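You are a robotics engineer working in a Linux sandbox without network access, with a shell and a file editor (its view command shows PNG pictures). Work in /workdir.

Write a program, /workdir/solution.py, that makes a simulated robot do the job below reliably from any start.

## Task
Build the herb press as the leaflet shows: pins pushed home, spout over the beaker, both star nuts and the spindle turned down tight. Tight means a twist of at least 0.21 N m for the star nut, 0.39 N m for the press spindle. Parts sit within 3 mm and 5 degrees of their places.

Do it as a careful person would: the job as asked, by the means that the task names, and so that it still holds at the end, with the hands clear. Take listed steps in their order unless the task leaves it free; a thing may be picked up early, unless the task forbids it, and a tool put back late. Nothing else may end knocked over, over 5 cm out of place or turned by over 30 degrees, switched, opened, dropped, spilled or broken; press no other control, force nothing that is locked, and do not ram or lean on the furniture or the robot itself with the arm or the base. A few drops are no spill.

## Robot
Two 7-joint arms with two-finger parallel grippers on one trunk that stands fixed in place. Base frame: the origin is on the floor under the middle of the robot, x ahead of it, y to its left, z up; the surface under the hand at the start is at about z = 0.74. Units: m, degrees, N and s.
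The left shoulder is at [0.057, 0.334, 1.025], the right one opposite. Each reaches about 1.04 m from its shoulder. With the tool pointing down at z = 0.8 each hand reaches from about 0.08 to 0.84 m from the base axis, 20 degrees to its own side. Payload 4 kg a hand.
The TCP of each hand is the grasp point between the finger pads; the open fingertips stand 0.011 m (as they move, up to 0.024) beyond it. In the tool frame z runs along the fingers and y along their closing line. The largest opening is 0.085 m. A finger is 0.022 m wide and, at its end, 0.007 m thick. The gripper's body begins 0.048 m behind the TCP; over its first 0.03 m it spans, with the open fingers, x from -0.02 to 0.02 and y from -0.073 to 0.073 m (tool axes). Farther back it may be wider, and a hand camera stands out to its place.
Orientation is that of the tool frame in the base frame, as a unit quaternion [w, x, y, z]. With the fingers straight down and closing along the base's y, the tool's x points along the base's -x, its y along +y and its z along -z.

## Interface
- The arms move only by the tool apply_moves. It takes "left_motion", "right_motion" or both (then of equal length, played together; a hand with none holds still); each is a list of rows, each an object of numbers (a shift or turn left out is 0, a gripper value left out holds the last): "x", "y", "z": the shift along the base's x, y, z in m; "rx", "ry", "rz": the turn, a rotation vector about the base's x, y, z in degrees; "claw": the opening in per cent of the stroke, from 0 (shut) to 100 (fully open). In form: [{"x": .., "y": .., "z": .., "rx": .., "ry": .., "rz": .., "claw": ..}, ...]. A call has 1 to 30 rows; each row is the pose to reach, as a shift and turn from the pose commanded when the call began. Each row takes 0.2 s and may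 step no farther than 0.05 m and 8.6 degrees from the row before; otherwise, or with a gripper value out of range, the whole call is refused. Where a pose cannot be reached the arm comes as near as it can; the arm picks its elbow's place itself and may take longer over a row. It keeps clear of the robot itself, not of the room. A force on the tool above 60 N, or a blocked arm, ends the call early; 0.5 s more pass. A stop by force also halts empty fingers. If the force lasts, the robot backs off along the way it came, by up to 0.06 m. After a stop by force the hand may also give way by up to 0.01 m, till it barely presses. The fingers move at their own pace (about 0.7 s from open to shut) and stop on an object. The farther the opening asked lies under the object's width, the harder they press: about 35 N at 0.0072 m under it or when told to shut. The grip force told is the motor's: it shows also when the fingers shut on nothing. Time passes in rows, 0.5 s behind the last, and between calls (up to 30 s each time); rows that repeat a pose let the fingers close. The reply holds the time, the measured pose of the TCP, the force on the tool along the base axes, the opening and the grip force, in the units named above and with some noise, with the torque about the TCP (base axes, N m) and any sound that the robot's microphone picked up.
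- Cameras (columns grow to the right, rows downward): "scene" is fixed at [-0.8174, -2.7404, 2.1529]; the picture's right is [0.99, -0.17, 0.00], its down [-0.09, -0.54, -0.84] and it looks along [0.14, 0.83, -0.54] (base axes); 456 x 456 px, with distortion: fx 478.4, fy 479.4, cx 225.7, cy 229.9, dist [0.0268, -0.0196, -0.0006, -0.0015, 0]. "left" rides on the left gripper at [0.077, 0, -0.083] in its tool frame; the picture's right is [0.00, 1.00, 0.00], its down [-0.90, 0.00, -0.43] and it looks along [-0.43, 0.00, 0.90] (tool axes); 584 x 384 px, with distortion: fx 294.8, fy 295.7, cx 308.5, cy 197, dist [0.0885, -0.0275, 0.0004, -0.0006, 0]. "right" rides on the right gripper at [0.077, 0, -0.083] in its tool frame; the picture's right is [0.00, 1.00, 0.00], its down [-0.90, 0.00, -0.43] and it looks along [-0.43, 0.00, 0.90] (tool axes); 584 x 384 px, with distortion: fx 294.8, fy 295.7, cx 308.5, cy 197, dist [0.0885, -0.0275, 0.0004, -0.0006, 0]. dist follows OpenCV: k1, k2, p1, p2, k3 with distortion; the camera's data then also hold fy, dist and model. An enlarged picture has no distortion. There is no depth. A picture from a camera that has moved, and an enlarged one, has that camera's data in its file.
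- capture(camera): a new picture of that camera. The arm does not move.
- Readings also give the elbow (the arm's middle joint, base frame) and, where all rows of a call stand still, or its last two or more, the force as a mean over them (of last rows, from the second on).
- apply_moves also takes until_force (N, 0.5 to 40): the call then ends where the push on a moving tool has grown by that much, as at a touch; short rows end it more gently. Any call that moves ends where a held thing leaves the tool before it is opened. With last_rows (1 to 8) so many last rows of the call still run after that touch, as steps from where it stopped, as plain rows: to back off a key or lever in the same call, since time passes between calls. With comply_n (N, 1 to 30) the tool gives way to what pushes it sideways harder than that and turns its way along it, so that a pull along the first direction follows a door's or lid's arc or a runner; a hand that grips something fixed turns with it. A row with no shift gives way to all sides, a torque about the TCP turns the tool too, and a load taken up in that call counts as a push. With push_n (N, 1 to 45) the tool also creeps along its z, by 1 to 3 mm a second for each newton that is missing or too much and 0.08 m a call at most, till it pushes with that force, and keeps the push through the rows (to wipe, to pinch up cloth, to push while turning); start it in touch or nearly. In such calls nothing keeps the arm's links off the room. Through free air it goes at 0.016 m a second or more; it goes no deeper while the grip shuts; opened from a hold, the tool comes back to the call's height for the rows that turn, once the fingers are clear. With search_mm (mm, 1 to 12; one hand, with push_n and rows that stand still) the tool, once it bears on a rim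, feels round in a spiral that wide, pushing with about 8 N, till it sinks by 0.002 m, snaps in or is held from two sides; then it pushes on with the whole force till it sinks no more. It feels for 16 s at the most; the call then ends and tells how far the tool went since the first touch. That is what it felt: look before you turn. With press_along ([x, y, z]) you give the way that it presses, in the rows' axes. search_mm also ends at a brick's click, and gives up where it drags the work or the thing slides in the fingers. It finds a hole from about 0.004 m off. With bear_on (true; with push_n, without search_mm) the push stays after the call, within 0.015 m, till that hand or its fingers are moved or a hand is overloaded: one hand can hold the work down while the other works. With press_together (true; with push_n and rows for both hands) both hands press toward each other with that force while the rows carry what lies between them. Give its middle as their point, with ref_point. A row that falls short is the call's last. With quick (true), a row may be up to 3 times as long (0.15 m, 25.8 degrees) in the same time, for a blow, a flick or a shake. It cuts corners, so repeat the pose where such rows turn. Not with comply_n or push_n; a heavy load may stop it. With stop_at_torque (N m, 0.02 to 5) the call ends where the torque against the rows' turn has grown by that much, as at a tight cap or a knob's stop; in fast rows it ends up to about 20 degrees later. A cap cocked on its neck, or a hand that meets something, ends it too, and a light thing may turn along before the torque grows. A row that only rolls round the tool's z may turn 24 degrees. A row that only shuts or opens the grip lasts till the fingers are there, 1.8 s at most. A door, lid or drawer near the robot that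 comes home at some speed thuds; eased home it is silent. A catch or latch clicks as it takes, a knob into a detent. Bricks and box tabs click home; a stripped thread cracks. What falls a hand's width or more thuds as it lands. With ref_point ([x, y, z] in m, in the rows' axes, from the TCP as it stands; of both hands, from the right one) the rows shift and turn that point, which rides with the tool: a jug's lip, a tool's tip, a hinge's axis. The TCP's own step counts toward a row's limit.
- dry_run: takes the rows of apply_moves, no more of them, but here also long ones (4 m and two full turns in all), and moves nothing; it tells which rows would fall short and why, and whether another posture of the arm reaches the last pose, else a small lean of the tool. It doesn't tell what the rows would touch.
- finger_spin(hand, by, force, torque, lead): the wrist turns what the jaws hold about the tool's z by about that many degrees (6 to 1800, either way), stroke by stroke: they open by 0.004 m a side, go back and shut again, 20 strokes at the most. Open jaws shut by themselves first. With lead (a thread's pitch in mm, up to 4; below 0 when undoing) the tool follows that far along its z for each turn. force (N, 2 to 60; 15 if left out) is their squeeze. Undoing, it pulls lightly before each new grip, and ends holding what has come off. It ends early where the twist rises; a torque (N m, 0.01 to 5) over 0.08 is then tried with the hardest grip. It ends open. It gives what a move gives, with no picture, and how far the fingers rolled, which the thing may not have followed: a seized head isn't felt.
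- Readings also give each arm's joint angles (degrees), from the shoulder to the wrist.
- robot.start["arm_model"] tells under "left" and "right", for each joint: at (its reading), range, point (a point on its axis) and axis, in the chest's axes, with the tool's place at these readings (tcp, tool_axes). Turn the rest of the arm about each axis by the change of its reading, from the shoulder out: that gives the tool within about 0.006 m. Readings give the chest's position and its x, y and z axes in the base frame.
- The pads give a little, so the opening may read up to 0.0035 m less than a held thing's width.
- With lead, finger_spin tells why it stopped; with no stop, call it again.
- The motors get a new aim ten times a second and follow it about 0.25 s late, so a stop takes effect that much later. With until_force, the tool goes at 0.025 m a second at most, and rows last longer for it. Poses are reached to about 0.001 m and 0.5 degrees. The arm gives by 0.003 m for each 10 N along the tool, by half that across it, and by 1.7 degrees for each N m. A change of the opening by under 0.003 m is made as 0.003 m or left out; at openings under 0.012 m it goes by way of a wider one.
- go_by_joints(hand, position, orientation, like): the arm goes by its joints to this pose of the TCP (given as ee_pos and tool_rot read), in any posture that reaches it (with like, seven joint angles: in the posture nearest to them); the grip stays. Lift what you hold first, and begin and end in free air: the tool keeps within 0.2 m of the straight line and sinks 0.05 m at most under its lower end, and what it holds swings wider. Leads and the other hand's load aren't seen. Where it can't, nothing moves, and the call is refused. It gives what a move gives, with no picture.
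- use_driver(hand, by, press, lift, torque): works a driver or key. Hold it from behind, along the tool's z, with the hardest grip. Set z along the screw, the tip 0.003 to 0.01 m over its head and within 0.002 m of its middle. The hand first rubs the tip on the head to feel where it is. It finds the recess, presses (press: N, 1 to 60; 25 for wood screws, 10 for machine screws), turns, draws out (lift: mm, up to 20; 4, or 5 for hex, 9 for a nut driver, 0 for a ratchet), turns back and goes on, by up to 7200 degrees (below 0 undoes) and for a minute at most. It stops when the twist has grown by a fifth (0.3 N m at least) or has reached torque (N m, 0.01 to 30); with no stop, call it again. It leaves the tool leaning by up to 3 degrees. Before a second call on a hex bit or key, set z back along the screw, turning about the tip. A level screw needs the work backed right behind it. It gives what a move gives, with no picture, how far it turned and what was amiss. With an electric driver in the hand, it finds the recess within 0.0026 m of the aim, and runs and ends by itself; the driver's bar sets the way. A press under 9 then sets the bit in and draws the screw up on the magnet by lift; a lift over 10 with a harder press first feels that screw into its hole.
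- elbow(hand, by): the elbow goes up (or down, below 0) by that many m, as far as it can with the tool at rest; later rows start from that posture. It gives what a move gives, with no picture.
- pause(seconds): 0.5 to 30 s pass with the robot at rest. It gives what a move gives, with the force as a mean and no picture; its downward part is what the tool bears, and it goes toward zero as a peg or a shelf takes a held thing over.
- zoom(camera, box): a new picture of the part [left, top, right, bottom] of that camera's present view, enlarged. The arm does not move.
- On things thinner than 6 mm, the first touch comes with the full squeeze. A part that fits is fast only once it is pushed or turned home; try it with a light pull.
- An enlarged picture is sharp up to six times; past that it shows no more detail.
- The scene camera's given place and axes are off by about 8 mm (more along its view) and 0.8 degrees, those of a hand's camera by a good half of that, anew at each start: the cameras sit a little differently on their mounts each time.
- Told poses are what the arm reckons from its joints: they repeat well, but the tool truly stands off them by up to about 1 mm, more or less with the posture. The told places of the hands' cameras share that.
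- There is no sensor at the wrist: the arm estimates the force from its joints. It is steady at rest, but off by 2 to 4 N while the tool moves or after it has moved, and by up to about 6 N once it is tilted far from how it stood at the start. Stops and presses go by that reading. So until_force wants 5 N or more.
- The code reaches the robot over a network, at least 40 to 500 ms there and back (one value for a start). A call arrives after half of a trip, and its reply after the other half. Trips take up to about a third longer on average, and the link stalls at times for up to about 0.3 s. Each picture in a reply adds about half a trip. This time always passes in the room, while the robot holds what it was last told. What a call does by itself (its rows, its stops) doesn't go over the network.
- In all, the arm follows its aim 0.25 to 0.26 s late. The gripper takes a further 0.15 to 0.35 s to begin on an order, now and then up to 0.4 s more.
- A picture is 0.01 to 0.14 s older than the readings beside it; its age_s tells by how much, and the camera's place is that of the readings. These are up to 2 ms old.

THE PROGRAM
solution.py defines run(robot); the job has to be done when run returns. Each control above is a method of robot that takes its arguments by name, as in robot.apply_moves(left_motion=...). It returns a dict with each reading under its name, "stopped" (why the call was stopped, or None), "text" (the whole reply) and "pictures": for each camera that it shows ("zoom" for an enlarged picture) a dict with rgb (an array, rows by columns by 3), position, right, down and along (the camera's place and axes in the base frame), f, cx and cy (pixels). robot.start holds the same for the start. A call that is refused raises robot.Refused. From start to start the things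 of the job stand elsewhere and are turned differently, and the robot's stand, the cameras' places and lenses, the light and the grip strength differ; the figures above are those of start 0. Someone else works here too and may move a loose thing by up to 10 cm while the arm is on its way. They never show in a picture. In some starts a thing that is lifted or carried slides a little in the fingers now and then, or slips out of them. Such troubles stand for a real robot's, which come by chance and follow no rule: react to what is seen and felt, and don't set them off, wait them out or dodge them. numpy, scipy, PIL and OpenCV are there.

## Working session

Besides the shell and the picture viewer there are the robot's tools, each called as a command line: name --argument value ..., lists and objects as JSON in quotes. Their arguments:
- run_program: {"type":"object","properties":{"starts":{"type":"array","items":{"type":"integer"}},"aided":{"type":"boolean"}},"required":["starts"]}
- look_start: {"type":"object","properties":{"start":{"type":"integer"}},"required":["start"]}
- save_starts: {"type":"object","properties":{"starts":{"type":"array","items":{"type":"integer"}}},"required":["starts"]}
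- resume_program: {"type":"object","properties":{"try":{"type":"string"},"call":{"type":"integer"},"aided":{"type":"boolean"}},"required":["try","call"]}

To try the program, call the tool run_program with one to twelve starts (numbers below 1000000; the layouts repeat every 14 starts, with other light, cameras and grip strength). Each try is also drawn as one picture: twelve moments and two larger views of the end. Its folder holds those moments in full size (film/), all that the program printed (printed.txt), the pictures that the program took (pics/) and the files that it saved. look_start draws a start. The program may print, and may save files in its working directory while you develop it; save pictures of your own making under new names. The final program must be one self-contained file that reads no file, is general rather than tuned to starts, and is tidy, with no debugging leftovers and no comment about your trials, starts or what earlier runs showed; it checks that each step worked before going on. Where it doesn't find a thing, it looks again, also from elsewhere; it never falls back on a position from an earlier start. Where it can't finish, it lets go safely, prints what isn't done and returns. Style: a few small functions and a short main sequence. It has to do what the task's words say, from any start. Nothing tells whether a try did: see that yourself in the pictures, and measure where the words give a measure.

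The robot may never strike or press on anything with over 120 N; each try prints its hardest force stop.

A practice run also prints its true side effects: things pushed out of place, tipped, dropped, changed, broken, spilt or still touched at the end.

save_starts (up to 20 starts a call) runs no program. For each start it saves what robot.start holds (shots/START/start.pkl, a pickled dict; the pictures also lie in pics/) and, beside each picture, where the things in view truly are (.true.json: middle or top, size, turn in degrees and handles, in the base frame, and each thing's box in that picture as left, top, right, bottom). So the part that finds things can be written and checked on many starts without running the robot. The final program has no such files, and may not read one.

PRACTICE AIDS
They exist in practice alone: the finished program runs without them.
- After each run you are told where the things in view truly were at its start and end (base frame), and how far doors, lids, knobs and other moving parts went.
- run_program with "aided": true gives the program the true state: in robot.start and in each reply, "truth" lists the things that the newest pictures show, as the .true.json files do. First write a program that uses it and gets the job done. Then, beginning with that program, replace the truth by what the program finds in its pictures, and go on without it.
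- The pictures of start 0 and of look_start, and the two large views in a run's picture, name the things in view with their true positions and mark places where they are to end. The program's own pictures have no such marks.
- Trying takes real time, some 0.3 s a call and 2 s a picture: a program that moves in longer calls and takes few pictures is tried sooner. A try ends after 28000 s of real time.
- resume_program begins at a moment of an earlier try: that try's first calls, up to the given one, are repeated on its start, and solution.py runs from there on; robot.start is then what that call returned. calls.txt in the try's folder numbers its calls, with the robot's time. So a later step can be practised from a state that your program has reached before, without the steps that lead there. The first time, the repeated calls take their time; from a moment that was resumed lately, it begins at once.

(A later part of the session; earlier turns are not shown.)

```bash
cd /workdir && cat src/g_plan.py
```

```text
Plan = namedtuple("Plan", "cost arm part grip grasp target")
BACK_OFF, LIFT, HOVER, GAP = 70, 45, 12, 12
NO_LOAD = np.zeros((0, 3))
PULLS = ((0, 0), (0.06, 0), (0.12, 0), (0.2, 0), (0, 0.08), (0.06, 0.15), (-0.08, 0))


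@lru_cache(None)
def hand_skin(opening):
    """Points on the fingers, and on the rest of the hand."""
    solids = gripper(round(min(opening, 85)))
    return np.vstack([s.skin(0.005) for s in solids[:8]]), np.vstack([s.skin(0.009) for s in solids[8:]])


def room(pose, opening, things, load=NO_LOAD):
    """How far a hand at this pose, with its load, stays from the things; its body wants 3 mm more."""
    fingers, body = (apply(pose, points) for points in hand_skin(opening))
    tips = np.vstack([fingers, apply(pose, load)])
    if min(tips[:, 2].min(), body[:, 2].min() - 0.003) < TABLE + 0.0012:
        return -1
    low, high = np.minimum(tips.min(axis=0), body.min(axis=0)) - 0.02, np.maximum(tips.max(axis=0), body.max(axis=0)) + 0.02
    near = [t for t in things if np.linalg.norm(t.centre - np.clip(t.centre, low, high)) < t.radius]
    return min([0.017] + [min(t.distance(tips), t.distance(body) - 0.003) for t in near])


@lru_cache(None)
def grasps(kind, skews):
    """The ways to hold a part: each grip with the tool's pose on the part, and a cost for holding it less deep."""
    ways = [(grip, yawed(bearing) @ posed(grip.point, (skew, lean, 0)) @ yawed(flip) @ DOWN
             @ along_z(grip.depth - less - fingertip(grip.width)), grip.cost + 0.2 * less + abs(skew))
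            for grip in GRIPS[kind] for bearing, flip, less, skew in product(grip.bearings, (0, 180), (0, 2, 4), skews)
            for lean in sorted({s * lean for s in SIDES for lean in grip.leans}) if less < grip.depth]
    grips, poses, costs = zip(*ways)
    return grips, np.array(poses), np.array(costs)


def effort(arm, poses, grasp_poses, raised):
    """The cost of each grasp on a part at each pose, if the hand must also get away from there, with and without it."""
    at = poses[:, None] @ grasp_poses
    tilt, costs = 180 - tilt_of(at), np.full(at.shape[:2], np.inf)
    i, j = np.nonzero(tilt < 67)
    strains = [arm.strain(p) for p in (at[i, j], raised[i] @ grasp_poses[j], at[i, j] @ along_z(-BACK_OFF))]
    costs[i, j] = np.max(strains, axis=0) + (tilt[i, j] / 20) ** 2
    return costs


def repeats(arm, poses):
    """How often the arm has already tried to grip at about each of these tool poses."""
    return sum((np.abs(poses - tried) * [1, 1, 1, 15]).max(axis=(1, 2)) < 0.35 for tried in arm.tried)


def choose(arms, part, targets, entry, things, skews=(0,)):
    """The easiest way to take the part and bring it to one of the target poses, or None."""
    grips, poses, costs = grasps(part.kind, skews)
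    targets, others, known = np.reshape(targets, (-1, 4, 4)), [t for t in things if t is not part], {}

    def crowding(pose, grasp, width, lifted):
        key = (np.round(pose @ grasp, 3) + 0.0).tobytes(), width
        if key not in known:
            around = [*others, Thing(part.kind, pose)]
            checks = [(pose @ grasp @ along_z(-back), width + GAP, around) for back in (0, BACK_OFF, 20, 45)]
            least = np.inf
            for check in checks + [(pose @ grasp, width, others), (lifted @ grasp, width, others)]:
                least = min(least, room(*check)) if least > 0.001 else 0
            known[key] = 8 * max(0, 1 - least / 0.01) ** 2 if least > 0.001 else np.inf
        return known[key]

    def feasible():
        """Plans without a collision at either end, the cheapest first."""
        waiting = []
        for index in np.argsort(totals, axis=None)[:np.isfinite(totals).sum()]:
            a, t, g = np.unravel_index(index, totals.shape)
            while waiting and waiting[0].cost <= totals[a, t, g]:
                yield waiting.pop(0)
            total = totals[a, t, g] + crowding(part.pose, poses[g], grips[g].width, lifted)
            if total < np.inf:
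                total += crowding(targets[t], poses[g], grips[g].width, entries[t])
            if total < np.inf:
                insort(waiting, Plan(total, arms[a], part, grips[g], poses[g], targets[t]), key=lambda plan: plan.cost)
        yield from waiting

    def has_route(plan):
        ends = [plan.arm.state_for(pose @ plan.grasp) for pose in (lifted, plan.target @ along_z(entry))]
        load = apply(inverse(part.pose @ plan.grasp), part.skin())
        return route(plan.arm, *ends, [plan.grip.width], others, load) is not None

    lifted, entries = along_z(LIFT) @ part.pose, targets @ along_z(entry)
    totals = np.array([costs + effort(arm, part.pose[None], poses, lifted[None]) + effort(arm, targets, poses, entries)
                       + 4 * repeats(arm, part.pose @ poses) for arm in arms])
    return next(filter(has_route, islice(feasible(), 25)), None)


def route(arm, start, goal, openings, things, load):
    """Two states by way of which the hand gets to the goal clear of the things, even if its load sags, or None.
    Between these two the fingers go from the first opening to the last."""
    known = {}

    def free(a, b, margin, widths):
        key = a.tobytes(), b.tobytes()
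        if key not in known:
            poses = [tool_pose(state) for state in between(a, b, np.clip(2 * margin, 0.006, 0.015))]
            known[key] = (np.isfinite(arm.strain(np.array(poses), 0.06)).all()
                          and all(room(p, w, things, load) > margin for p in poses[::4] + poses for w in set(widths)))
        return known[key]

    def margin_at(state, width):
        gap = room(tool_pose(state), width, things, load)
        return min(gap - min(0.3 * abs(gap) + 0.0005, 0.0025), 0.015), [width]

    def via(state, height, pull):
        return np.r_[state[0] - pull[0], state[1] + arm.side * pull[1], max(state[2], height), state[3:]]

    leaving, arriving = margin_at(start, openings[0]), margin_at(goal, openings[-1])
    heights = np.arange(max(0 if len(load) else 0.92, min(start[2], goal[2])), 1.15, 0.03)
    ways = [np.array([start, via(start, height, out), via(goal, height, back), goal])
            for height, out, back in product(heights, PULLS, PULLS)]
    ways.sort(key=lambda way: np.linalg.norm(np.diff(way[:, :3], axis=0), axis=1).sum())
    sag = np.r_[0.02 * UP, 0, 0, 0] * bool(len(load))
    return next((way[1:3] for way in ways if free(*way[2:], *arriving) and free(*way[:2], *leaving)
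                 and free(*way[1:3], 0.015, openings) and free(*way[1:3] - sag, 0.004, openings)), None)


def free_spots(part, things):
    """Poses beside the first of the things, the base, at which the part, lying as it does, has room all round."""
    skin, others = part.skin(0.012), [thing for thing in things if thing is not part]
    to_origin = frame(part.centre * [-1, -1, 0])
    moves = [yawed(yaw, things[0].place * [1, 1, 0] + [x, y, 0]) @ to_origin
             for x, y, yaw in product(np.arange(-0.19, 0.1, 0.05), np.arange(-0.48, 0.5, 0.06), range(0, 360, 30))]
    return np.array([move @ part.pose for move in moves if all(t.distance(apply(move, skin), 0.03) > 0.025 for t in others)])


def choose_detour(arm, part, targets, entry, now, later):
    """A plan that lays the part down where it can be taken well when things stand as they will later, or None."""
    _, poses, costs = grasps(part.kind, (0,))
    spots, others = free_spots(part, now + later), [thing for thing in later if thing is not part]
    totals = (effort(arm, spots, poses, along_z(LIFT) @ spots) + costs
              + effort(arm, targets, poses, targets @ along_z(entry)).min(axis=0)).min(axis=1)
    good = (spot for spot in spots[np.argsort(totals)[:30]] if choose([arm], Thing(part.kind, spot), targets, entry, others))
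    return choose([arm], part, list(islice(good, 8)), 0, now, (0, 5, -5, 10, -10, 15, -15))


def cheapest(plans):
    return min(filter(None, plans), key=lambda plan: plan.cost, default=None)
```

```bash
cd /workdir && cat src/h_job.py src/i_turn.py
```

```text
class Job:
    """The two arms at work: one takes and fits a part while the other watches the press from the side."""

    def __init__(self, robot):
        self.arms, self.scene = [Arm(robot, "left", 1), Arm(robot, "right", -1)], Scene()
        self.calibrated = False

    def other(self, arm):
        return self.arms[arm is self.arms[0]]

    def approach(self, arm, goal, opening=None):
        """Take the hand, with what it holds, by a free way to where it can go straight to the goal."""
        things = [*self.scene.without(arm.load), self.other(arm).hand]
        load = apply(inverse(arm.pose), arm.load.skin()) if arm.load else NO_LOAD
        way = route(arm, arm.state, goal, [round(arm.opening), opening or round(arm.opening)], things, load)
        if way is None:
            raise Failed(f"there is no free way for the {arm.name} hand")
        arm.travel(way[0], step=0.012)
        arm.cruise(way[1], opening)

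    def bring(self, arm, goal, opening):
        self.approach(arm, goal, opening)
        if arm.feel(tool_pose(goal), 0.005, 15):
            raise Failed(f"the {arm.name} hand met something on its way")

    def carry(self, arm, pose):
        """Bring the load to a pose; the way is planned anew when it has slid in the fingers or touched something."""
        for _ in range(4):
            self.approach(arm, arm.state_for(pose @ arm.grasp))
            if not (self.follow(arm) or arm.feel(pose @ arm.grasp, 0.005, 12)):
                return
        raise Failed(f"the {arm.load.kind} cannot be brought to its place")

    def park(self, arm):
        """Bring the hand to the side of the press, out of the other's way and with the press in view."""
        point = self.scene.base.place + 0.11 * UP
        goal = arm.facing(point, 0.47, 290 - arm.side * bearing_of(point - arm.shoulder), 25, -70 * arm.side, 35)
        if np.abs(goal - arm.state)[:3].max() > 0.015:
            self.bring(arm, goal, 85)
            arm.settle_elbow()

    def retire(self, arm):
        """Bring the hand high up on its own side; if no way is known, it first goes straight up as far as it can."""
        home = np.array([0.45, 0.42 * arm.side, 1.1, 0, 0, 180 * arm.side])
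        try:
            self.bring(arm, home, 85)
        except Failed:
            with suppress(Failed):
                arm.travel(np.r_[arm.state[:2], 1.1, arm.state[3:]], step=0.012)
            arm.cruise(home, 85)
        arm.settle_elbow()

    def survey(self, shift):
        """Go over the table with both cameras and find the base. Returns the pictures."""
        pictures = []
        for arm in sorted(self.arms, key=lambda arm: arm.side * arm.state[1], reverse=True):
            self.retire(arm)
        for arm in self.arms:
            for x, y in ((0.47, 0.1), (0.68, 0.1), (0.68, 0.42), (0.47, 0.4)):
                arm.cruise(np.array([x - shift, arm.side * (y + shift), 1.1, 0, -25, 180 * arm.side]))
                pictures.append(arm.look(screens=[self.other(arm).hand]))
        self.scene.base.pose = Levels(pictures, 0.005).likely_poses("base", STANDING)[0]
        if self.scene.fit_press(pictures, [], reach=0.01)[self.scene.base] < SEEN / 2:
            raise Failed("the base is not seen")
        for arm in self.arms:
            arm.middle = self.scene.base.place[1]
        return pictures

    def calibrate(self, pictures):
        """Learn how the cameras sit on the hands, from views of the base with the hands turned this way and that."""
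        point = self.scene.base.place + [-0.03, 0, 0.02]
        for arm in self.arms:
            home, views = arm.state, []
            for roll, lean in ((70, 25), (180, 35), (180, 15), (280, 25)):
                arm.cruise(arm.facing(point, 0.36, roll, lean))
                views.append(arm.look(point, 0.28, [self.other(arm).hand]))
            arm.cruise(home)
            views += [picture for picture in pictures if picture.arm is arm]
            for reach in (0.012, 0.004, 0.002):
                share = self.scene.fit_press(views, [Play(views, (5, 5, 5, 0.7, 0.7, 0.7))], reach=reach)[self.scene.base]
            if share < SEEN:
                raise Failed("the base is not seen")
            arm.mount = inverse(views[0].tool) @ views[0].pose
        self.calibrated = True

    def take_stock(self, shift):
        """Find out afresh where everything is, from viewpoints shifted by so much."""
        pictures = self.survey(shift)
        if not self.calibrated:
            self.calibrate(pictures)
        self.scene.search(pictures)

    def confirm(self, arm, part):
        """Look at a loose part and bring its pose up to date."""
        picture = arm.look(part.centre, min(np.ptp(part.skin(), axis=0).max() + 0.06, 0.2), [self.other(arm).hand])
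        if self.scene.locate(part, [picture]) < SEEN:
            raise Failed(f"the {part.kind} is not where it was")

    def follow(self, arm):
        """Look how the load sits in the fingers. Returns whether it has slid."""
        part, watcher = arm.load, self.other(arm)
        own, side = arm.look(screens=[watcher.hand]), watcher.look(part.centre, 2 * part.radius + 0.08, [arm.hand])
        before = part.skin()
        self.scene.track(part, arm.hand, own, side)
        arm.grasp = inverse(part.pose) @ arm.pose
        return np.linalg.norm(part.skin() - before, axis=1).mean() > 0.004

    def observe(self, arm, part, spread, axes=None):
        """Look at the part and the press with both cameras; the part may be off by the spread."""
        point, watcher = part.place + 0.01 * UP, self.other(arm)
        own, side = arm.look(point, 0.17, [watcher.hand]), watcher.look(point, 0.2, [arm.hand])
        plays = [Play([part], spread, axes), Play([side], (1, 1, 1, 0.15, 0.15, 0.15)),
                 Play([own, part] if arm.load else [own], (0.6, 0.6, 0.6, 0.12, 0.12, 0.12), arm.pose)]
        shares = self.scene.fit_press([own, side], plays, [part] * (part not in self.scene.seats), 0.004)
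        if arm.load and shares[part] < LIKELY and self.follow(arm):
            return self.observe(arm, part, spread, axes)
        if min(shares[part], max(shares[thing] for thing in self.scene.seats)) < SEEN - 0.1:
            raise Failed(f"the {part.kind} or the press is not where it should be")
        error = own.tool @ arm.mount @ inverse(own.pose)
        for thing in shares:
            thing.pose = error @ thing.pose
        if arm.load:
            arm.grasp = inverse(part.pose) @ arm.pose

    def take(self, plan, way=UP, lift=LIFT / 1000):
        """Grip the part and draw it out by so much, also if it slides in the fingers."""
        arm, part, grip = plan.arm, plan.part, plan.grip
        arm.tried.append(part.pose @ plan.grasp)
        self.scene.handled = part
        self.park(self.other(arm))
        self.bring(arm, arm.state_for(part.pose @ plan.grasp @ along_z(-BACK_OFF)), grip.width + GAP)
        for back in (30, 0):
            self.confirm(arm, part)
            if arm.feel(part.pose @ plan.grasp @ along_z(-back), 0.004, 10):
                raise Failed(f"the hand met something on its way to the {part.kind}")
        arm.grip(grip.squeeze)
        if not -3.5 < arm.opening - grip.width < 4.5:
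            raise Failed(f"the fingers missed the {part.kind}")
        self.confirm(arm, part)
        arm.hold(part, grip.squeeze)
        level = (part.skin() @ way).min() + lift
        for _ in range(4):
            stuck = arm.feel(frame((level - (part.skin() @ way).min()) * way) @ arm.pose, 0.005, 15)
            if not (self.follow(arm) or stuck):
                return
        raise Failed(f"the {part.kind} does not come free")

    def let_go(self, arm):
        arm.load = None
        arm.grip(arm.opening + GAP)
        arm.feel(arm.pose @ along_z(-20), 0.005, 12)
        arm.travel(tool_state(arm.pose @ along_z(20 - BACK_OFF), arm.state[5]), step=0.01)

    def lay_down(self, arm, target):
        self.carry(arm, along_z(LIFT) @ target)
        arm.feel(along_z(-4) @ target @ arm.grasp)
        if arm.load.place[2] > target[2, 3] + 0.02:
            arm.press(-UP, 8, search_mm=3)
        self.let_go(arm)

    def align(self, arm, step, spin, height):
        """Bring the load to this height in front of its seat, by sight. Returns the seat."""
        for _ in range(4):
            self.observe(arm, arm.load, (3, 0.3, 3, 0.5, 5, 0.5), arm.pose)
            target = self.scene.seat(step) @ spin
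            miss = inverse(target @ along_z(height)) @ arm.load.pose
            arm.feel(target @ along_z(height) @ arm.grasp, 0.004, 12)
            if np.linalg.norm(miss[:3, 3] * [1, 1, 0.3]) < 0.0015 and tilt_of(miss) < 1.2:
                break
        return target

    def insert(self, arm, step, target):
        """Feel the load into its seat. Returns whether it got there."""
        def height():
            return apply(inverse(target), arm.load.place)[2] * 1000

        doubt = max(3, step.entry / 5)
        arm.feel(target @ along_z(-doubt - 1) @ arm.grasp)
        if height() > (35 if step.kind == "pin" else doubt):
            arm.press(-target[:3, 2], 8, search_mm=3)
        before = 36
        while step.kind == "pin" and height() < before - 1:
            before = height()
            arm.press(-target[:3, 2], 16)
        return abs(height()) < doubt

    def detour(self, part, step, now, later):
        return cheapest(choose_detour(arm, part, *self.scene.task(step), now, later) for arm in self.arms)

    def relocate(self, plan):
        self.take(plan)
        self.lay_down(plan.arm, plan.target)
        self.confirm(plan.arm, plan.part)

    def prepare(self):
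        """Go through the steps in thought, and move now what would be hard to get at once the press has risen."""
        later = list(self.scene.things)
        if missing := NEEDED - Counter(thing.kind for thing in later):
            raise Failed("not seen: " + ", ".join(missing))
        for step in STEPS:
            parts = [part for part in self.scene.of_kind(step.kind) if part in later]
            plan = cheapest(choose(self.arms, part, *self.scene.task(step), later) for part in parts)
            if not plan and step.kind not in SLOTS:
                early, late = (self.detour(parts[0], step, now, later) for now in (self.scene.things, later))
                if early and (not late or early.cost < late.cost - 1):
                    self.relocate(early)
            later[later.index(plan.part if plan else parts[0])] = Thing(step.kind, self.scene.seat(step))

    def plan(self, step):
        """The best way to bring a part for this step to its seat; a part that lies badly is laid down anew first."""
        things = self.scene.things
        parts = [part for part in self.scene.of_kind(step.kind) if part not in self.scene.seats]
        if not parts:
            raise Failed(f"no loose {step.kind} is seen")
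        for last_try in (False, True):
            if plan := cheapest(choose(self.arms, part, *self.scene.task(step), things) for part in parts):
                return plan
            if not last_try and (plan := self.detour(parts[0], step, things, things)):
                self.relocate(plan)
        raise Failed(f"no hand can take the {step.kind} as it lies")

    def mount(self, step):
        """Take the part for a step, put it into its seat and see that it sits there."""
        plan = self.plan(step)
        arm, part, spin = plan.arm, plan.part, inverse(self.scene.seat(step)) @ plan.target
        off = apply(inverse(plan.target), part.place)
        if np.hypot(*off[:2]) < 0.012 and -0.02 < off[2] < step.entry / 1000:
            self.take(plan, plan.target[:3, 2], step.entry / 1000 - off[2])
        else:
            self.take(plan)
        self.carry(arm, plan.target @ along_z(step.entry + HOVER))
        for height in step.entry + HOVER + np.array([0, 8, -6, 4]):
            target = self.align(arm, step, spin, height)
            if self.insert(arm, step, target):
                break
            arm.feel(target @ along_z(step.entry + HOVER) @ arm.grasp, 0.004, 15)
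        else:
            raise Failed(f"the {step.kind} does not go into its seat")
        self.let_go(arm)
        self.observe(arm, part, (2, 2, 2, 2, 2, 5))
        miss = inverse(self.scene.seat(step)) @ part.pose
        if np.linalg.norm(miss[:3, 3]) > 0.003 or tilt_of(miss) > 5:
            raise Failed(f"the {step.kind} does not sit in its seat")
        self.scene.seats[part] = inverse(self.scene.base.pose) @ part.pose
        self.scene.built.append(part)

    def clear(self):
        """After trouble: put back what a hand holds, open the fingers and draw the hands back."""
        for arm in self.arms:
            with suppress(Failed):
                if arm.load:
                    self.lay_down(arm, arm.origin)
            with suppress(Failed):
                if arm.load:
                    arm.feel(frame((TABLE - arm.load.skin()[:, 2].min()) * UP) @ arm.pose, 0.004)
                if arm.load or room(arm.pose, round(arm.opening), self.scene.things) < 0.01:
                    self.let_go(arm)


class Turning:
    """A hand that turns a nut or the spindle down, stroke by stroke, leaning no more than its reach asks."""

    def __init__(self, arm, part, lean):
        self.arm, self.part, self.lean, self.drive = arm, part, lean, DRIVES[part.kind]
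        self.heading = bearing_of(part.place - arm.shoulder)
        self.end = self.heading + (150 if self.drive.lift else 180) * arm.side - self.drive.stroke / 2

    def pose(self, yaw, lift=0):
        """The tool's pose at this yaw; where the fingers grip the part, their lean goes round with it."""
        drive, heading = self.drive, self.heading if self.drive.lift else yaw - 180
        return (yawed(heading, self.part.place + (drive.height + lift) / 1000 * UP) @ frame(turn=(0, -self.lean, 0))
                @ yawed(yaw - heading) @ DOWN @ along_z(drive.depth - fingertip(drive.squeeze or 29)))

    def states(self, first, last, step=8, lift=0):
        yaws = np.linspace(first, last, int(abs(last - first) / step) + 2)
        return [tool_state(self.pose(yaw, lift), yaw) for yaw in yaws]

    def cost(self):
        poses = [self.pose(self.end + turn, lift) for turn in range(0, self.drive.stroke, 15) for lift in (0, 40)]
        return self.arm.strain(np.array(poses)).max() + (self.lean / 12) ** 2

    def start(self):
        latest = self.end + self.drive.stroke + 5
        return latest - (latest - yaw_of(self.part.pose) - self.drive.phase) % self.drive.period

    def wring(self):
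        """Turn on in small steps. Returns whether the twist grows as at a tight thread."""
        arm, opening, before = self.arm, self.arm.opening, 0
        for _ in range(20):
            yaw = arm.state[5] - 0.8
            arm.go(*[tool_state(self.pose(yaw), yaw)] * 3)
            wedged = arm.opening > opening + 1.5 and not self.drive.lift
            if min(arm.moment[2], max(before, arm.moment[2] - 0.25)) > self.drive.twist or wedged:
                return True
            before = arm.moment[2]
        return False

    def stroke(self, floor):
        """One stroke, slow near the floor of the thread. Returns whether the part is tight."""
        arm, part, drive, tight = self.arm, self.part, self.drive, False
        if not drive.lift:
            arm.grip(drive.squeeze)
        while not tight and (yaw := arm.state[5]) > self.end + 2:
            step = 2 if part.place[2] < floor + 0.002 else 7
            states = self.states(yaw, max(yaw - 18 * step, self.end), step)[1:]
            if arm.go(*states, turn=8.5, stop_at_torque=drive.stop) or arm.moment[2] > drive.stop:
                tight = self.wring()
            part.pose = frame(-drive.pitch / 1000 * UP * (yaw - arm.state[5]) / 360) @ part.pose
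        part.pose = yawed(arm.state[5] + drive.slack - drive.phase, np.r_[part.place[:2], max(part.place[2], floor)])
        return tight

    def free(self):
        """Take the fingers off the part."""
        yaw = self.arm.state[5] + (self.drive.slack or 3)
        self.arm.travel(*self.states(self.arm.state[5], yaw)[1:])
        self.arm.grip(self.drive.opening)
        self.arm.travel(tool_state(self.pose(yaw, self.drive.lift), yaw), step=0.012)

    def engage(self):
        """Roll back for a new stroke and set the fingers on the part."""
        self.arm.travel(*self.states(self.arm.state[5], self.start(), 7, self.drive.lift)[1:])
        if self.arm.feel(self.pose(self.start()), 0.005, 10):
            raise Failed(f"the fingers do not get round the {self.part.kind}")


def tighten(job, step):
    scene, part = job.scene, job.scene.built[-1]
    turning = min((Turning(arm, part, lean) for arm in job.arms for lean in (0, 6, 12, 18, 25)), key=Turning.cost)
    arm, drive = turning.arm, turning.drive
    job.park(job.other(arm))
    job.bring(arm, tool_state(turning.pose(turning.start(), 40), turning.start()), drive.opening)
    job.observe(arm, part, (1, 1, 1, 1, 1, 5))
    floor = scene.seat(step)[2, 3] - step.thread / 1000
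    for _ in range(int((step.thread / drive.pitch + 3) * 360 / (drive.stroke - drive.slack))):
        turning.engage()
        tight = turning.stroke(floor)
        scene.seats[part] = inverse(scene.base.pose) @ part.pose
        turning.free()
        if tight:
            break
    arm.travel(tool_state(turning.pose(arm.state[5], 40), arm.state[5]), step=0.01)
    job.observe(arm, part, (1, 1, 4, 1, 1, 5))
    scene.seats[part] = inverse(scene.base.pose) @ part.pose
    if not tight or part.place[2] > floor + 0.002:
        raise Failed(f"the {part.kind} is not turned down tight")


def persist(job, action, *arguments):
    """Try an action; after trouble, clear the hands, look over the table again and try anew. Returns whether it worked."""
    for attempt, shift in enumerate((0, 0.02, -0.02, 0.04, 0, -0.04, 0.02)):
        try:
            if attempt or not job.calibrated:
                job.take_stock(shift)
            action(job, *arguments)
            return True
        except (Failed, job.arms[0].robot.Refused) as trouble:
            print(f"Trouble: {trouble}.")
            job.clear()
    return False


def run(robot):
    job = Job(robot)
    persist(job, Job.prepare)
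    for number, step in enumerate(STEPS):
        if not (persist(job, Job.mount, step) and (not step.thread or persist(job, tighten, step))):
            print("Not done:", ", ".join(left.kind for left in STEPS[number:]))
            break
    else:
        print("The press is built; the nuts and the spindle are tight.")
    for arm in job.arms:
        with suppress(Failed):
            job.park(arm)
```

```bash
cd /workdir && cat dev_log.py devlib.py find.py drop.py; cat /tmp/miss.py; cat t/cfg.py t/drop.py; cat dry.py; cat par.sh lg.sh
```

```text
# ---- development only: saves every picture and fit, logs calls
import pickle as _pickle, time as _time, traceback as _tb
np.set_printoptions(precision=2, suppress=True, linewidth=200)
_S = dict(n=0, t=0, calls=0, fits=0, truth=None, el=[9, -9])
_KIND={'steel upright':'upright','locking pin':'pin','small beaker':'beaker','juice pan':'pan','perforated basket':'basket','pressure plate':'plate','press crossbar':'crossbar','star nut':'nut','press spindle':'spindle','drilled rest':'rest','herb press base':'base','pin cradle':'cradle','leaflet':'leaflet'}
_print = print
def print(*a):
    with open('log.txt', 'a') as f: _print(*a, file=f)
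    if str(a[0]).startswith(('Not done', 'The press')): _print(*a)
def _log(*a): print('[c%d t%d p%d]' % (_S['calls'], _S['t'], _S['n'] - 1), *a)
class _Robot:
    def __init__(s, r): s.r = r; s.start = r.start; s.Refused = r.Refused
    def __getattr__(s, n):
        def f(**k):
            _S['calls'] += 1
            try: o = getattr(s.r, n)(**k)
            except s.r.Refused as e: _log('REFUSED', n, str(e)[:150]); raise
            _S['t'] = o.get('time', _S['t']); _S['last'] = o
            if n == 'apply_moves': _S['M'] = _S.get('M', [])[-20:] + [(o['left_moment'][2], o['right_moment'][2])]
            if n != 'zoom': _S['joints'] = [o.get(h + '_joint angles') for h in ('left', 'right')]
            opts = {a: b for a, b in k.items() if 'motion' not in a and a != 'press_along'}
            if o.get('stopped') and not ('until_force' in k and 'as much as was asked' in o['stopped']): _log('stop', opts, str(o['stopped'])[:20 if 'as much as was asked' in o['stopped'] else 250])
            elif 'search_mm' in k: _log('search', [l for l in o['text'].split('\n') if not l.startswith(('left_', 'right_', 'time', 'chest'))])
            for key in o:
                if 'sound' in key and o[key]: _log('SOUND', o[key])
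            if 'back' in o['text'].split('time:')[0]: _log('TEXT', o['text'].split('time:')[0][:300])
            if 'left_elbow' in o:
                _S['el'] = [min(_S['el'][0], o['left_elbow'][1], -o['right_elbow'][1]), max(_S['el'][1], o['left_elbow'][1], -o['right_elbow'][1])]
                for h in ('left', 'right'):
                    j = o[h + '_joint angles']
                    if h + '_motion' in k and (abs(j[6]) > 173 or abs(j[4]) > 150 or not 5 < j[5] < 115 or j[3] > 143.5): _log('JOINTS', h, j)
            return o
        return f
_look = Arm.look
def _saved_look(self, *a, **k):
    p = _look(self, *a, **k); o = _S['last']
    d = dict(o['pictures']['zoom']); d.update(tool=self.pose, mount=self.mount, hand=self.name, width=self.opening / 1000,
        screens=[(t.pose, round(t.solids[0].pose[1, 3] * 2000 - 7)) for t in p.screens], truth=o.get('truth'))
    p.number = _S['n']; _pickle.dump(d, open(f"p{_S['n']:03d}.pkl", 'wb')); _S['n'] += 1
    return p
Arm.look = _saved_look
_fit = fit
def fit(things, pictures, plays, others, *reach, **k):
    before = [(t.kind, t.pose) for t in things]; pb = [p.pose for p in pictures]
    out = _fit(things, pictures, plays, others, *reach, **k)
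    if not _S.get('tracking'): _S['shares'] = dict(zip(things, out))
    if len(pictures) < 3 and (len(pictures) == 1 or len(things) > 1):
        ix = {m: ('t', things.index(m)) if m in things else ('p', pictures.index(m)) for pl in plays for m in pl.axes}
        _pickle.dump(dict(before=before, after=[(t.kind, t.pose) for t in things], others=[(t.kind, t.pose) for t in others], shares=out, reach=reach,
            plays=[(pl.spread, [(ix[m], ax) for m, ax in pl.axes.items()]) for pl in plays],
            pics=[(p.number, b, p.pose) for p, b in zip(pictures, pb)]), open(f"f{pictures[0].number:03d}.pkl", 'wb'))
    return out
def _d(a, b): m = inverse(a) @ b; return np.r_[m[:3, 3] * 1000, turn_of(m)].round(1)
def _wrap(cls, name, after):
    old = getattr(cls, name)
    def new(self, *a, **k):
        pre = [x.pose for x in a if isinstance(x, Thing)]; t0 = _time.process_time()
        try: out = old(self, *a, **k)
        except Failed as e: _log('FAILED in', name, ':', e, {t.kind: round(float(s), 2) for t, s in _S.get('shares', {}).items()} if name in ('observe', 'confirm') else ''); raise
        after(self, out, pre, _time.process_time() - t0, *a); return out
    setattr(cls, name, new)
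_wrap(Job, 'confirm', lambda j, o, pre, dt, arm, part: _log(' confirm %.2f' % _S['shares'][part], _d(pre[0], part.pose), 'w%.1f' % arm.opening))
_wrap(Job, 'observe', lambda j, o, pre, dt, arm, part, *a: _log(' observe %.2f base %.2f' % (_S['shares'].get(part, 0), _S['shares'].get(j.scene.base, 0)), _d(pre[0], part.pose), 'base', j.scene.base.place[:2] * 1000, round(yaw_of(j.scene.base.pose), 2)))
_wrap(Job, 'plan', lambda j, o, pre, dt, step: _log('PLAN', step.kind, o.arm.name, 'w', o.grip.width, o.part.place[:2] * 1000, o.arm.state_for(o.part.pose @ o.grasp)[3:].round(), o.arm.state_for(o.target @ o.grasp)[3:].round(), 'cost %.1f cpu %.1f' % (o.cost, dt)))
_wrap(Job, 'insert', lambda j, o, pre, dt, arm, step, target: _log(' insert', o, _d(target, arm.load.pose), 'F', arm.force))
_wrap(Job, 'mount', lambda j, o, pre, dt, step: _log('SEATED', step.kind, _d(j.scene.base.pose @ step.seat, j.scene.built[-1].pose), 'cpu %.0f' % dt))
_wrap(Job, 'calibrate', lambda j, o, pre, dt, *a: _log('mounts', [np.r_[a.mount[:3, 3] * 1000, turn_of(a.mount)] for a in j.arms], _S['shares'].values()))
_wrap(Scene, 'search', lambda s, o, pre, dt, *a: _log('found %.0fs' % dt, ' '.join('%s(%d,%d)' % (t.kind, *(t.place[:2] * 1000)) for t in s.things if t not in s.built)))
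_wrap(Turning, 'wring', lambda t, o, pre, dt: _log(' wring', o, t.part.kind, ' '.join('%.2f' % m[t.arm.side < 0] for m in _S['M'][-8:]), 'w %.1f' % t.arm.opening))
_wrap(Turning, 'stroke', lambda t, o, pre, dt, floor: o and _log('TIGHT', t.part.kind, t.arm.name, 'lean', t.lean, 'over floor %.1f' % ((t.part.place[2] - floor) * 1000)))
_wrap(Job, 'relocate', lambda j, o, pre, dt, plan: _log('RELOCATED', plan.part.kind, plan.arm.origin[:2, 3] * 1000, '->', plan.part.place[:2] * 1000, 'cost %.1f' % plan.cost))
_go = Arm.go
def _logged_go(self, *a, **k):
    load = self.load
    try: return _go(self, *a, **k)
    except Failed as e:
        if load and not self.load: _log('SLIP', load.kind, 'at', (load.place * 1000).round(), 'from', (self.origin[:3, 3] * 1000).round(), 'w %.1f' % self.opening, 't since lift %.0f' % (_S['t'] - _S.get('lift', 0)))
        raise
Arm.go = _logged_go
_wrap(Arm, 'hold', lambda a, o, pre, dt, *r: _S.update(lift=_S['t']))
_track = Scene.track
def track(s, part, hand, *pictures):
    before = part.pose; tool = hand.pose; _S['tracking'] = 1; _track(s, part, hand, *pictures); out = part.pose is not before; _S['tracking'] = 0
    _pickle.dump(dict(kind=part.kind, before=before, after=part.pose, tool=tool, others=[(t.kind, t.pose) for t in s.without(part)], pics=[p.number for p in pictures]), open(f"t{pictures[0].number:03d}.pkl", 'wb'))
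    if out: _log('SLID', part.kind, _d(inverse(tool) @ before @ inverse(before) @ tool, inverse(tool) @ part.pose @ inverse(before) @ tool), 't since lift %.0f' % (_S['t'] - _S.get('lift', 0)))
    return out
Scene.track = track
_run = run
def run(robot):
    try: _run(_Robot(robot))
    except Exception: _log(_tb.format_exc()[-900:]); _print('CRASH')
    _log('END elbows', _S['el'], 'cpu %.0f' % _time.process_time())
import pickle,glob,sys,time,re
from PIL import Image
for f in sorted(glob.glob('/workdir/src/*.py')): exec(compile(open(f).read(),f,'exec'))
from types import SimpleNamespace as NS
np.set_printoptions(precision=4,suppress=True,linewidth=170)
def overlay(pic,things,scale=1,others=()):
    im=cv2.resize(pic.rgb,None,fx=scale,fy=scale,interpolation=cv2.INTER_CUBIC)
    for t in things:
        o=Outline(t,pic,[x for x in (*things,*others) if x is not t])
        for u,v in ((o.pixels()+.5)*scale-.5): cv2.circle(im,(int(round(u*16)),int(round(v*16))),10,(255,0,255),-1,cv2.LINE_AA,4)
    return im
def sheet(ims,out,cols=3):
    h=max(i.shape[0] for i in ims);w=max(i.shape[1] for i in ims)
    o=np.zeros((h*((len(ims)+cols-1)//cols),w*cols,3),np.uint8)
    for k,i in enumerate(ims): o[h*(k//cols):h*(k//cols)+i.shape[0],w*(k%cols):w*(k%cols)+i.shape[1]]=i
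    Image.fromarray(o).save(out)
def ld(f): return pickle.load(open(f,'rb'))
def pic(f):
    d=ld(f); p=Picture(d,NS(pose=d['tool'],mount=d['mount'],name=d['hand']),[Thing('hand',P,gripper(w)) for P,w in d['screens']]); p.truth=d.get('truth'); p.d=d; return p
def pics(run): return [pic(f) for f in sorted(glob.glob(f'/workdir/runs/{run}/p[0-9]*.pkl'))]
KIND={'steel upright':'upright','locking pin':'pin','small beaker':'beaker','juice pan':'pan','perforated basket':'basket','pressure plate':'plate','press crossbar':'crossbar','star nut':'nut','press spindle':'spindle','drilled rest':'rest','herb press base':'base','pin cradle':'cradle','leaflet':'leaflet'}
def true_pose(t):
    k=KIND[t['name']]; x,y,z=t['centre']; P=yawed(t['yaw']+90,(x,y,TABLE))
    if k=='base': return P@frame((.0325,0,0))
    if k=='pan': return P@frame((.0165,0,0))
    if k=='upright': return P@frame((0,0,.008))
    if k=='pin': return P@frame((-.006,0,.0173),(0,-90,0))
    if k=='spindle' and t['tilt']>45: return P@frame((0,0,.0105),(0,-85,0))@frame((0,0,-.0445))
    return P
def truths(ts):
    out=[]
    for t in ts:
        k=KIND[t['name']]; P=true_pose(t)
        if not any(o.kind==k and np.linalg.norm(o.place-P[:3,3])<.02 for o in out): out.append(Thing(k,P))
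    return out
def loadfit(run,n):
    f=ld(f'/workdir/runs/{run}/f{n:03d}.pkl'); P=[pic(f'/workdir/runs/{run}/p{k:03d}.pkl') for k,_,_ in f['pics']]
    return f,P
def showfit(run,n,scale=1):
    f,P=loadfit(run,n); T=[Thing(k,p) for k,p in f['after']]; O=[Thing(k,p) for k,p in f['others']]
    for p,(_,b,a) in zip(P,f['pics']): p.pose=a
    return [overlay(p,T,scale,O) for p in P]
def refit(run,n,**kw):
    f,P=loadfit(run,n); T=[Thing(k,p) for k,p in f['before']]; O=[Thing(k,p) for k,p in f['others']]
    for p,(_,b,a) in zip(P,f['pics']): p.pose=b
    plays=[]
    for spread,members in f['plays']:
        pl=Play([],[0]*6); pl.spread=spread; pl.axes={(T if w=='t' else P)[i]:ax for (w,i),ax in members}; plays.append(pl)
    return T,P,plays,O,f
def shapefit(kind,make,x0,cases,rounds=4,prior=1.0,reach=.001,show=True):
    """cases: list of (T,P,plays,O); joint Gauss-Newton over the shape's parameters and all plays"""
    x=np.array(x0,float)
    def put(x):
        S=make(*x)
        for T,*_ in cases:
            for t in T:
                if t.kind==kind: t.solids=S; t.body=[s for s in S if not s.mark]
    for r in range(rounds):
        put(x); N=np.eye(len(x))/prior**2; b=(np.array(x0)-x)/prior**2; sh=[]
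        for T,P,plays,O in cases:
            s=fit(T,P,plays,O,[reach]*len(T)) ; A=[];R=[];W=[]
            for t in T:
                if t.kind==kind: sh.append(s[T.index(t)])
                for p in P:
                    oth=[o for o in (*T,*O) if o is not t]; o=Outline(t,p,oth)
                    if not len(o.points): continue
                    o.match(0); J=np.zeros((len(o.points),len(x)))
                    if t.kind==kind:
                        for k in range(len(x)):
                            o2=Outline(Thing(kind,t.pose,make(*(x+1e-3*np.eye(len(x))[k]))),p,oth)
                            if len(o2.points)==len(o.points): J[:,k]=((o2.pixels()-o.pixels())*o.normals).sum(1)/1e-3
                    places=apply(t.pose,o.points); local=apply(inverse(p.pose),places)
                    pull=np.c_[o.normals,-(o.normals*local[:,:2]).sum(1)/local[:,2]]; pull=(pull*p.f/local[:,2:])@p.pose[:3,:3].T
                    A.append(np.hstack([J]+[q.lever(t,places,pull)-q.lever(p,places,pull) for q in plays])); R.append(o.misses()); W.append(o.weight/(1+(o.misses()/1.5)**2)**2/2.25)
            A,R,W=np.vstack(A),np.hstack(R),np.hstack(W); H=(A.T*W)@A; g=(A.T*W)@R; n=len(x); C=inverse(H[n:,n:]+np.eye(len(H)-n))
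            N+=H[:n,:n]-H[:n,n:]@C@H[n:,:n]; b+=g[:n]-H[:n,n:]@C@g[n:]
        x=x+np.linalg.solve(N,b)
        if show: print(x.round(2),np.round(sh,2))
    put(x); return x
"""dev: offline finder on the first 16 pictures of runs; compares with scenes/"""
exec(open('/workdir/devlib.py').read())
np.set_printoptions(precision=1)
for run in sys.argv[1:]:
    P=[pic(f'/workdir/runs/{run}/p{k:03d}.pkl') for k in range(16)]; sv=P[:8]; cal=[P[8:12],P[12:16]]
    T=[Thing(k,p) for k,p in ld('/workdir/scenes/%d.pkl'%(int(run.split('start')[1])%14))]; S=Scene(); t0=time.time()
    S.base.pose=Levels(sv,.005).likely_poses('base',STANDING)[0]; s0=S.fit_press(sv,[],reach=.01)[S.base]
    for k in (0,1):
        v=cal[k]+sv[4*k:4*k+4]
        for reach in (.012,.004,.002): sh=S.fit_press(v,[Play(v,(5,5,5,.7,.7,.7))],reach=reach)[S.base]
    S.search(sv); print(run,'%.0fs'%(time.time()-t0),len(S.things),'base %.2f'%s0,end=' ')
    for t in S.things:
        d=min([(np.linalg.norm(t.centre-o.centre),abs(tilt_of(t.pose)-tilt_of(o.pose))) for o in T if o.kind==t.kind] or [(1,0)])
        s=fit([t],sv,[Play([t],[0]*6)],S.without(t),[0])[0]
        if s<.72 or d[0]>.002 or d[1]>1: print('%s[%.0f %.0f %.2f]'%(t.kind[:4],d[0]*1000,d[1],s),end=' ')
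    print('MISSING',[o.kind for o in T if not any(t.kind==o.kind and np.linalg.norm(t.centre-o.centre)<.004 for t in S.things)],flush=True)
"""dev: search on later survey pictures of a run: drop.py RUN:first:built"""
exec(open('/workdir/phantom.py').read().split("if __name__")[0])
for arg in sys.argv[1:]:
    run,first,built=arg.split(':'); S,sv=setup(run); P=[pic(f'/workdir/runs/{run}/p{k:03d}.pkl') for k in range(int(first),int(first)+8)]
    for st in STEPS[:int(built)]:
        t=Thing(st.kind,S.seat(st)); S.things.append(t); S.built.append(t); S.seats[t]=inverse(S.base.pose)@t.pose
    S.fit_press(P,[],reach=.01); old=list(S.things); t0=time.time(); S.search(P)
    print(arg,'%.0fs'%(time.time()-t0),[(t.kind,(t.centre*1000).round(),round(tilt_of(t.pose)),round(S.locate(t,P),2)) for t in S.things if t not in old],NEEDED-Counter(t.kind for t in S.things))
    sheet([overlay(p,S.things) for p in P],'v/a.png',3)
exec(open('/workdir/devlib.py').read())
np.set_printoptions(precision=1)
for run,first,t,kind in (('038_start81',164,162,'spindle'),('038_start70',141,139,'nut'),('038_start70',152,139,'nut')):
    P=[pic(f'/workdir/runs/{run}/p{n:03d}.pkl') for n in range(first,first+8)]
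    d=ld(f'/workdir/runs/{run}/t{t}.pkl'); S=Scene(); S.things=[Thing(k,p) for k,p in d['others']]; S.base=S.things[0]
    print(run,[(t.kind,round(S.locate(Thing(t.kind,t.pose),P) if 0 else 0,2)) for t in S.things][:0])
    L=Levels(P,.002,S.base.place+[.04,0,0],known=S.things)
    for lie in LIES[kind]:
      for p in L.likely_poses(kind,lie,3):
        t=Thing(kind,p); a=S.possible(t,False); g=t.gap(S.things); s=S.locate(t,P,.0032,SPINS[kind]); print('  ',t.centre*1000,round(tilt_of(p)),round(tilt_of(t.pose)),a,'%.1f'%(g*1000),'%.2f'%s,S.possible(t,False),[len(Outline(t,q,S.things).points) for q in P])
    if kind=='spindle': sheet([(p.rgb*(.3+.7*cv2.resize(v,(584,384)))[...,None]).astype(np.uint8) for p,v in zip(P[:6],L.views)],'/workdir/v/a.png',3)

DROPS = {"upright": (0.004, 0, 0.003, 0), "pin": (0.0, 0.02, 0.01, 0), "beaker": (0, 0, 0.02, 25)}; ONLY = [0, 1, 2, 4]

# ---- dev: lets chosen parts fall after the lift; only some steps
import random as _random
_take = Job.take
_todo = dict(DROPS)
def take(job, plan, *a):
    _take(job, plan, *a); arm = plan.arm
    if plan.part.kind in _todo:
        dx, dy, dz, tilt = _todo.pop(plan.part.kind); s = arm.state + [0, 0, dz, 0, 0, 0]
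        arm.travel(s, s + [dx, dy * arm.side, 0, tilt, 0, 0], step=0.012); _log('DROP', plan.part.kind); arm.grip(85); arm.load = None
        raise Failed('dropped')
Job.take = take
STEPS[:] = [STEPS[k] for k in ONLY]
Job.prepare = lambda job: None
"""dev: kinematic dry run of the whole job on saved scenes; checks reach, winding and collisions of every state"""
exec(open('/workdir/devlib.py').read())
import os
np.set_printoptions(precision=2)
V=int(os.environ.get('V',0))
class FR:
    Refused=KeyError
    def __init__(s,st): s.start=st
def make(layout,things=None):
    job=Job(FR(ld(f'/workdir/shots/{layout}/start.pkl'))); L=things or ld(f'/workdir/scenes/{layout}.pkl')
    job.scene.base.pose=L[0][1]; job.scene.things+=[Thing(k,p) for k,p in L[1:]]
    for a in job.arms:
        a.middle=L[0][1][1,3]; a.job=job; a.state=np.array([.47,.4*a.side,1.1,0,-25,180*a.side]); a.opening=85; put(a,a.state)
    job.bad=set(); job.tight={}; job.what=''; return job
def put(a,s):
    a.state=np.array(s); a.pose=tool_pose(s); a.hand=Thing('hand',a.pose,gripper(round(a.opening))); a.joints=a.posture(a.pose)[0]
    if a.load: a.load.pose=a.pose@inverse(a.grasp)
def go(a,*goals,step=.04,turn=8,opening=None,**o):
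    job=a.job
    if opening is not None:
        a.opening=min(opening,85)
        if opening<a.__dict__.get('width',0): a.opening=a.width
    for s in [s for p,q in zip((a.state,*goals),goals) for s in between(p,q,max(step,.01),8)]:
        old=a.joints; put(a,s); q=a.joints
        if np.abs(q-old).max()>45: job.bad.add(job.what+' JUMP')
        if not np.isfinite(a.strain(a.pose,.07)): job.bad.add(job.what+' STRAIN')
        if room(a.pose,round(a.opening),[job.other(a).hand])<.01: job.bad.add(job.what+' HANDS')
        r=room(a.pose,round(a.opening),[t for t in job.scene.things if t is not a.load and t is not a.__dict__.get('aim')])
        if r<.003 and 'turn' not in job.what: job.tight[job.what]=min(job.tight.get(job.what,9),round(float(r)*1000,1))
        if r<0: job.bad.add(job.what+' HIT')
    if 'stop_at_torque' in o:
        a.n=a.__dict__.get('n',0)+1
        if a.n%5==0: return 'torque'
Arm.go=go; Arm.settle_elbow=lambda a,most=0:None; Arm.press=lambda *a,**k:None
Job.confirm=Job.follow=lambda *a:None; Job.observe=lambda *a,**k:None
_take=Job.take
def take(job,plan,*a):
    plan.arm.width=plan.grip.width; plan.arm.aim=plan.part; arm=plan.arm
    q=[arm.state_for(p@plan.grasp) for p in (plan.part.pose,plan.target)]; tilt=max(np.hypot(*s[3:5]) for s in q)
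    if V or plan.cost>12 or job.what.startswith('prep') or plan.target[2,3]<.75 and plan.part.kind!='upright': print('   %-14s %-8s %-5s w%d cost %.1f'%(job.what,plan.part.kind,arm.name,plan.grip.width,plan.cost),(plan.part.place[:2]*1000).round(),q[0][3:].round(),arm.posture(tool_pose(q[0]))[0][3:].round(),'->',(plan.target[:2,3]*1000).round(),q[1][3:].round(),arm.posture(tool_pose(q[1]))[0][3:].round(),flush=True)
    _take(job,plan,*a)
Job.take=take
def insert(job,arm,step,target): arm.go(tool_state(target@arm.grasp,arm.state[5])); return True
Job.insert=insert
_lay=Job.lay_down
def lay(job,arm,target): _lay(job,arm,along_z(4)@target)
Job.lay_down=lay
def wring(t): t.part.pose=frame(-STEPS[len(t.arm.job.scene.built)-1].thread/1000*UP)@t.part.pose; t.arm.job.lean=(t.arm.name,t.lean,round(t.cost(),1)); return True
Turning.wring=wring
def dry(job,name):
    t0=time.time(); print(name,flush=True)
    try:
        job.what='prep'; job.prepare(); t1=time.time()
        for k,step in enumerate(STEPS):
            job.what='%d%s'%(k,step.kind); job.mount(step)
            if step.thread:
                job.what+=' turn'
                for a in job.arms: a.aim=job.scene.built[-1]; a.width=29*(step.kind=='nut')
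                tighten(job,step)
                if V or job.lean[2]>6: print('   ',job.what,job.lean)
        for a in job.arms: job.park(a)
        print('   ok %.0f+%.0fs'%(t1-t0,time.time()-t1),sorted(job.bad),job.tight,flush=True); return True
    except Failed as e: print('   FAILED',job.what,e,sorted(job.bad),'%.0fs'%(time.time()-t0),flush=True)
if __name__=='__main__':
    for s in sys.argv[1:]: dry(make(int(s)),'layout '+s)
#!/bin/bash
# dev: par.sh script args... : runs the args split over two processes
s=$1; shift; a=(); b=(); i=0; for x in "$@"; do if ((i%2)); then b+=($x); else a+=($x); fi; i=$((i+1)); done
export OMP_NUM_THREADS=1 OPENBLAS_NUM_THREADS=1
python3 $s "${a[@]}" > /tmp/o1.txt 2>&1 & python3 $s "${b[@]}" > /tmp/o2.txt 2>&1; wait; cat /tmp/o1.txt /tmp/o2.txt
#!/bin/bash
# lg.sh RUNPREFIX [pattern]: troubles in the logs
for d in runs/$1*/; do echo "== $d"; grep -E "${2:-Trouble|SLI|Not done|Error|JOINTS|search|SOUND|TEXT|REFUSED|insert False|wring False|END}" $d/log.txt | sed -e 's/; the commanded pose.*//' | cut -c1-${3:-150} | awk '{k=$0; sub(/^\[[^]]*\]/,"",k); if (seen[k]++<1) print}'; done
```

```bash
cd /workdir; ls runs | tail -30; cat sf.py; cat ed.py
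```

```text
029_start55
030_start55
031_start55
032_start3
032_start42
032_start45
032_start55
033_start0
033_start3
033_start5
033_start8
034_start57
034_start58
034_start60
034_start61
034_start62
034_start63
034_start64
034_start66
035_start66
036_start57
037_start57
038_start70
038_start73
038_start77
038_start79
038_start80
038_start81
038_start82
038_start83
exec(open('/workdir/devlib.py').read())
import os
run=[d for d in sorted(os.listdir('/workdir/runs')) if d.startswith(sys.argv[1])][0]
a=sys.argv[2:]; sc=1
if a[0]=='-s': sc=float(a[1]); a=a[2:]
ims=[]
for n in map(int,a):
    ims+=showfit(run,n,sc) if os.path.exists(f'/workdir/runs/{run}/f{n:03d}.pkl') else [cv2.resize(ld(f'/workdir/runs/{run}/p{n:03d}.pkl')['rgb'],None,fx=sc,fy=sc)]
sheet(ims,'/workdir/v/a.png',2 if len(ims)<=4 and sc>=1 else 3 if len(ims)<=6 else 4)
def sub(p,*pairs):
    p='/workdir/'+p; s=open(p).read()
    for a,b in pairs:
        assert s.count(a)==1,(p,s.count(a),a)
        s=s.replace(a,b)
    open(p,'w').write(s)
def cut(p,a,b,new):
    p='/workdir/'+p; s=open(p).read(); i=s.index(a); j=s.index(b,i) if b else len(s)
    open(p,'w').write(s[:i]+new+s[j:])
```

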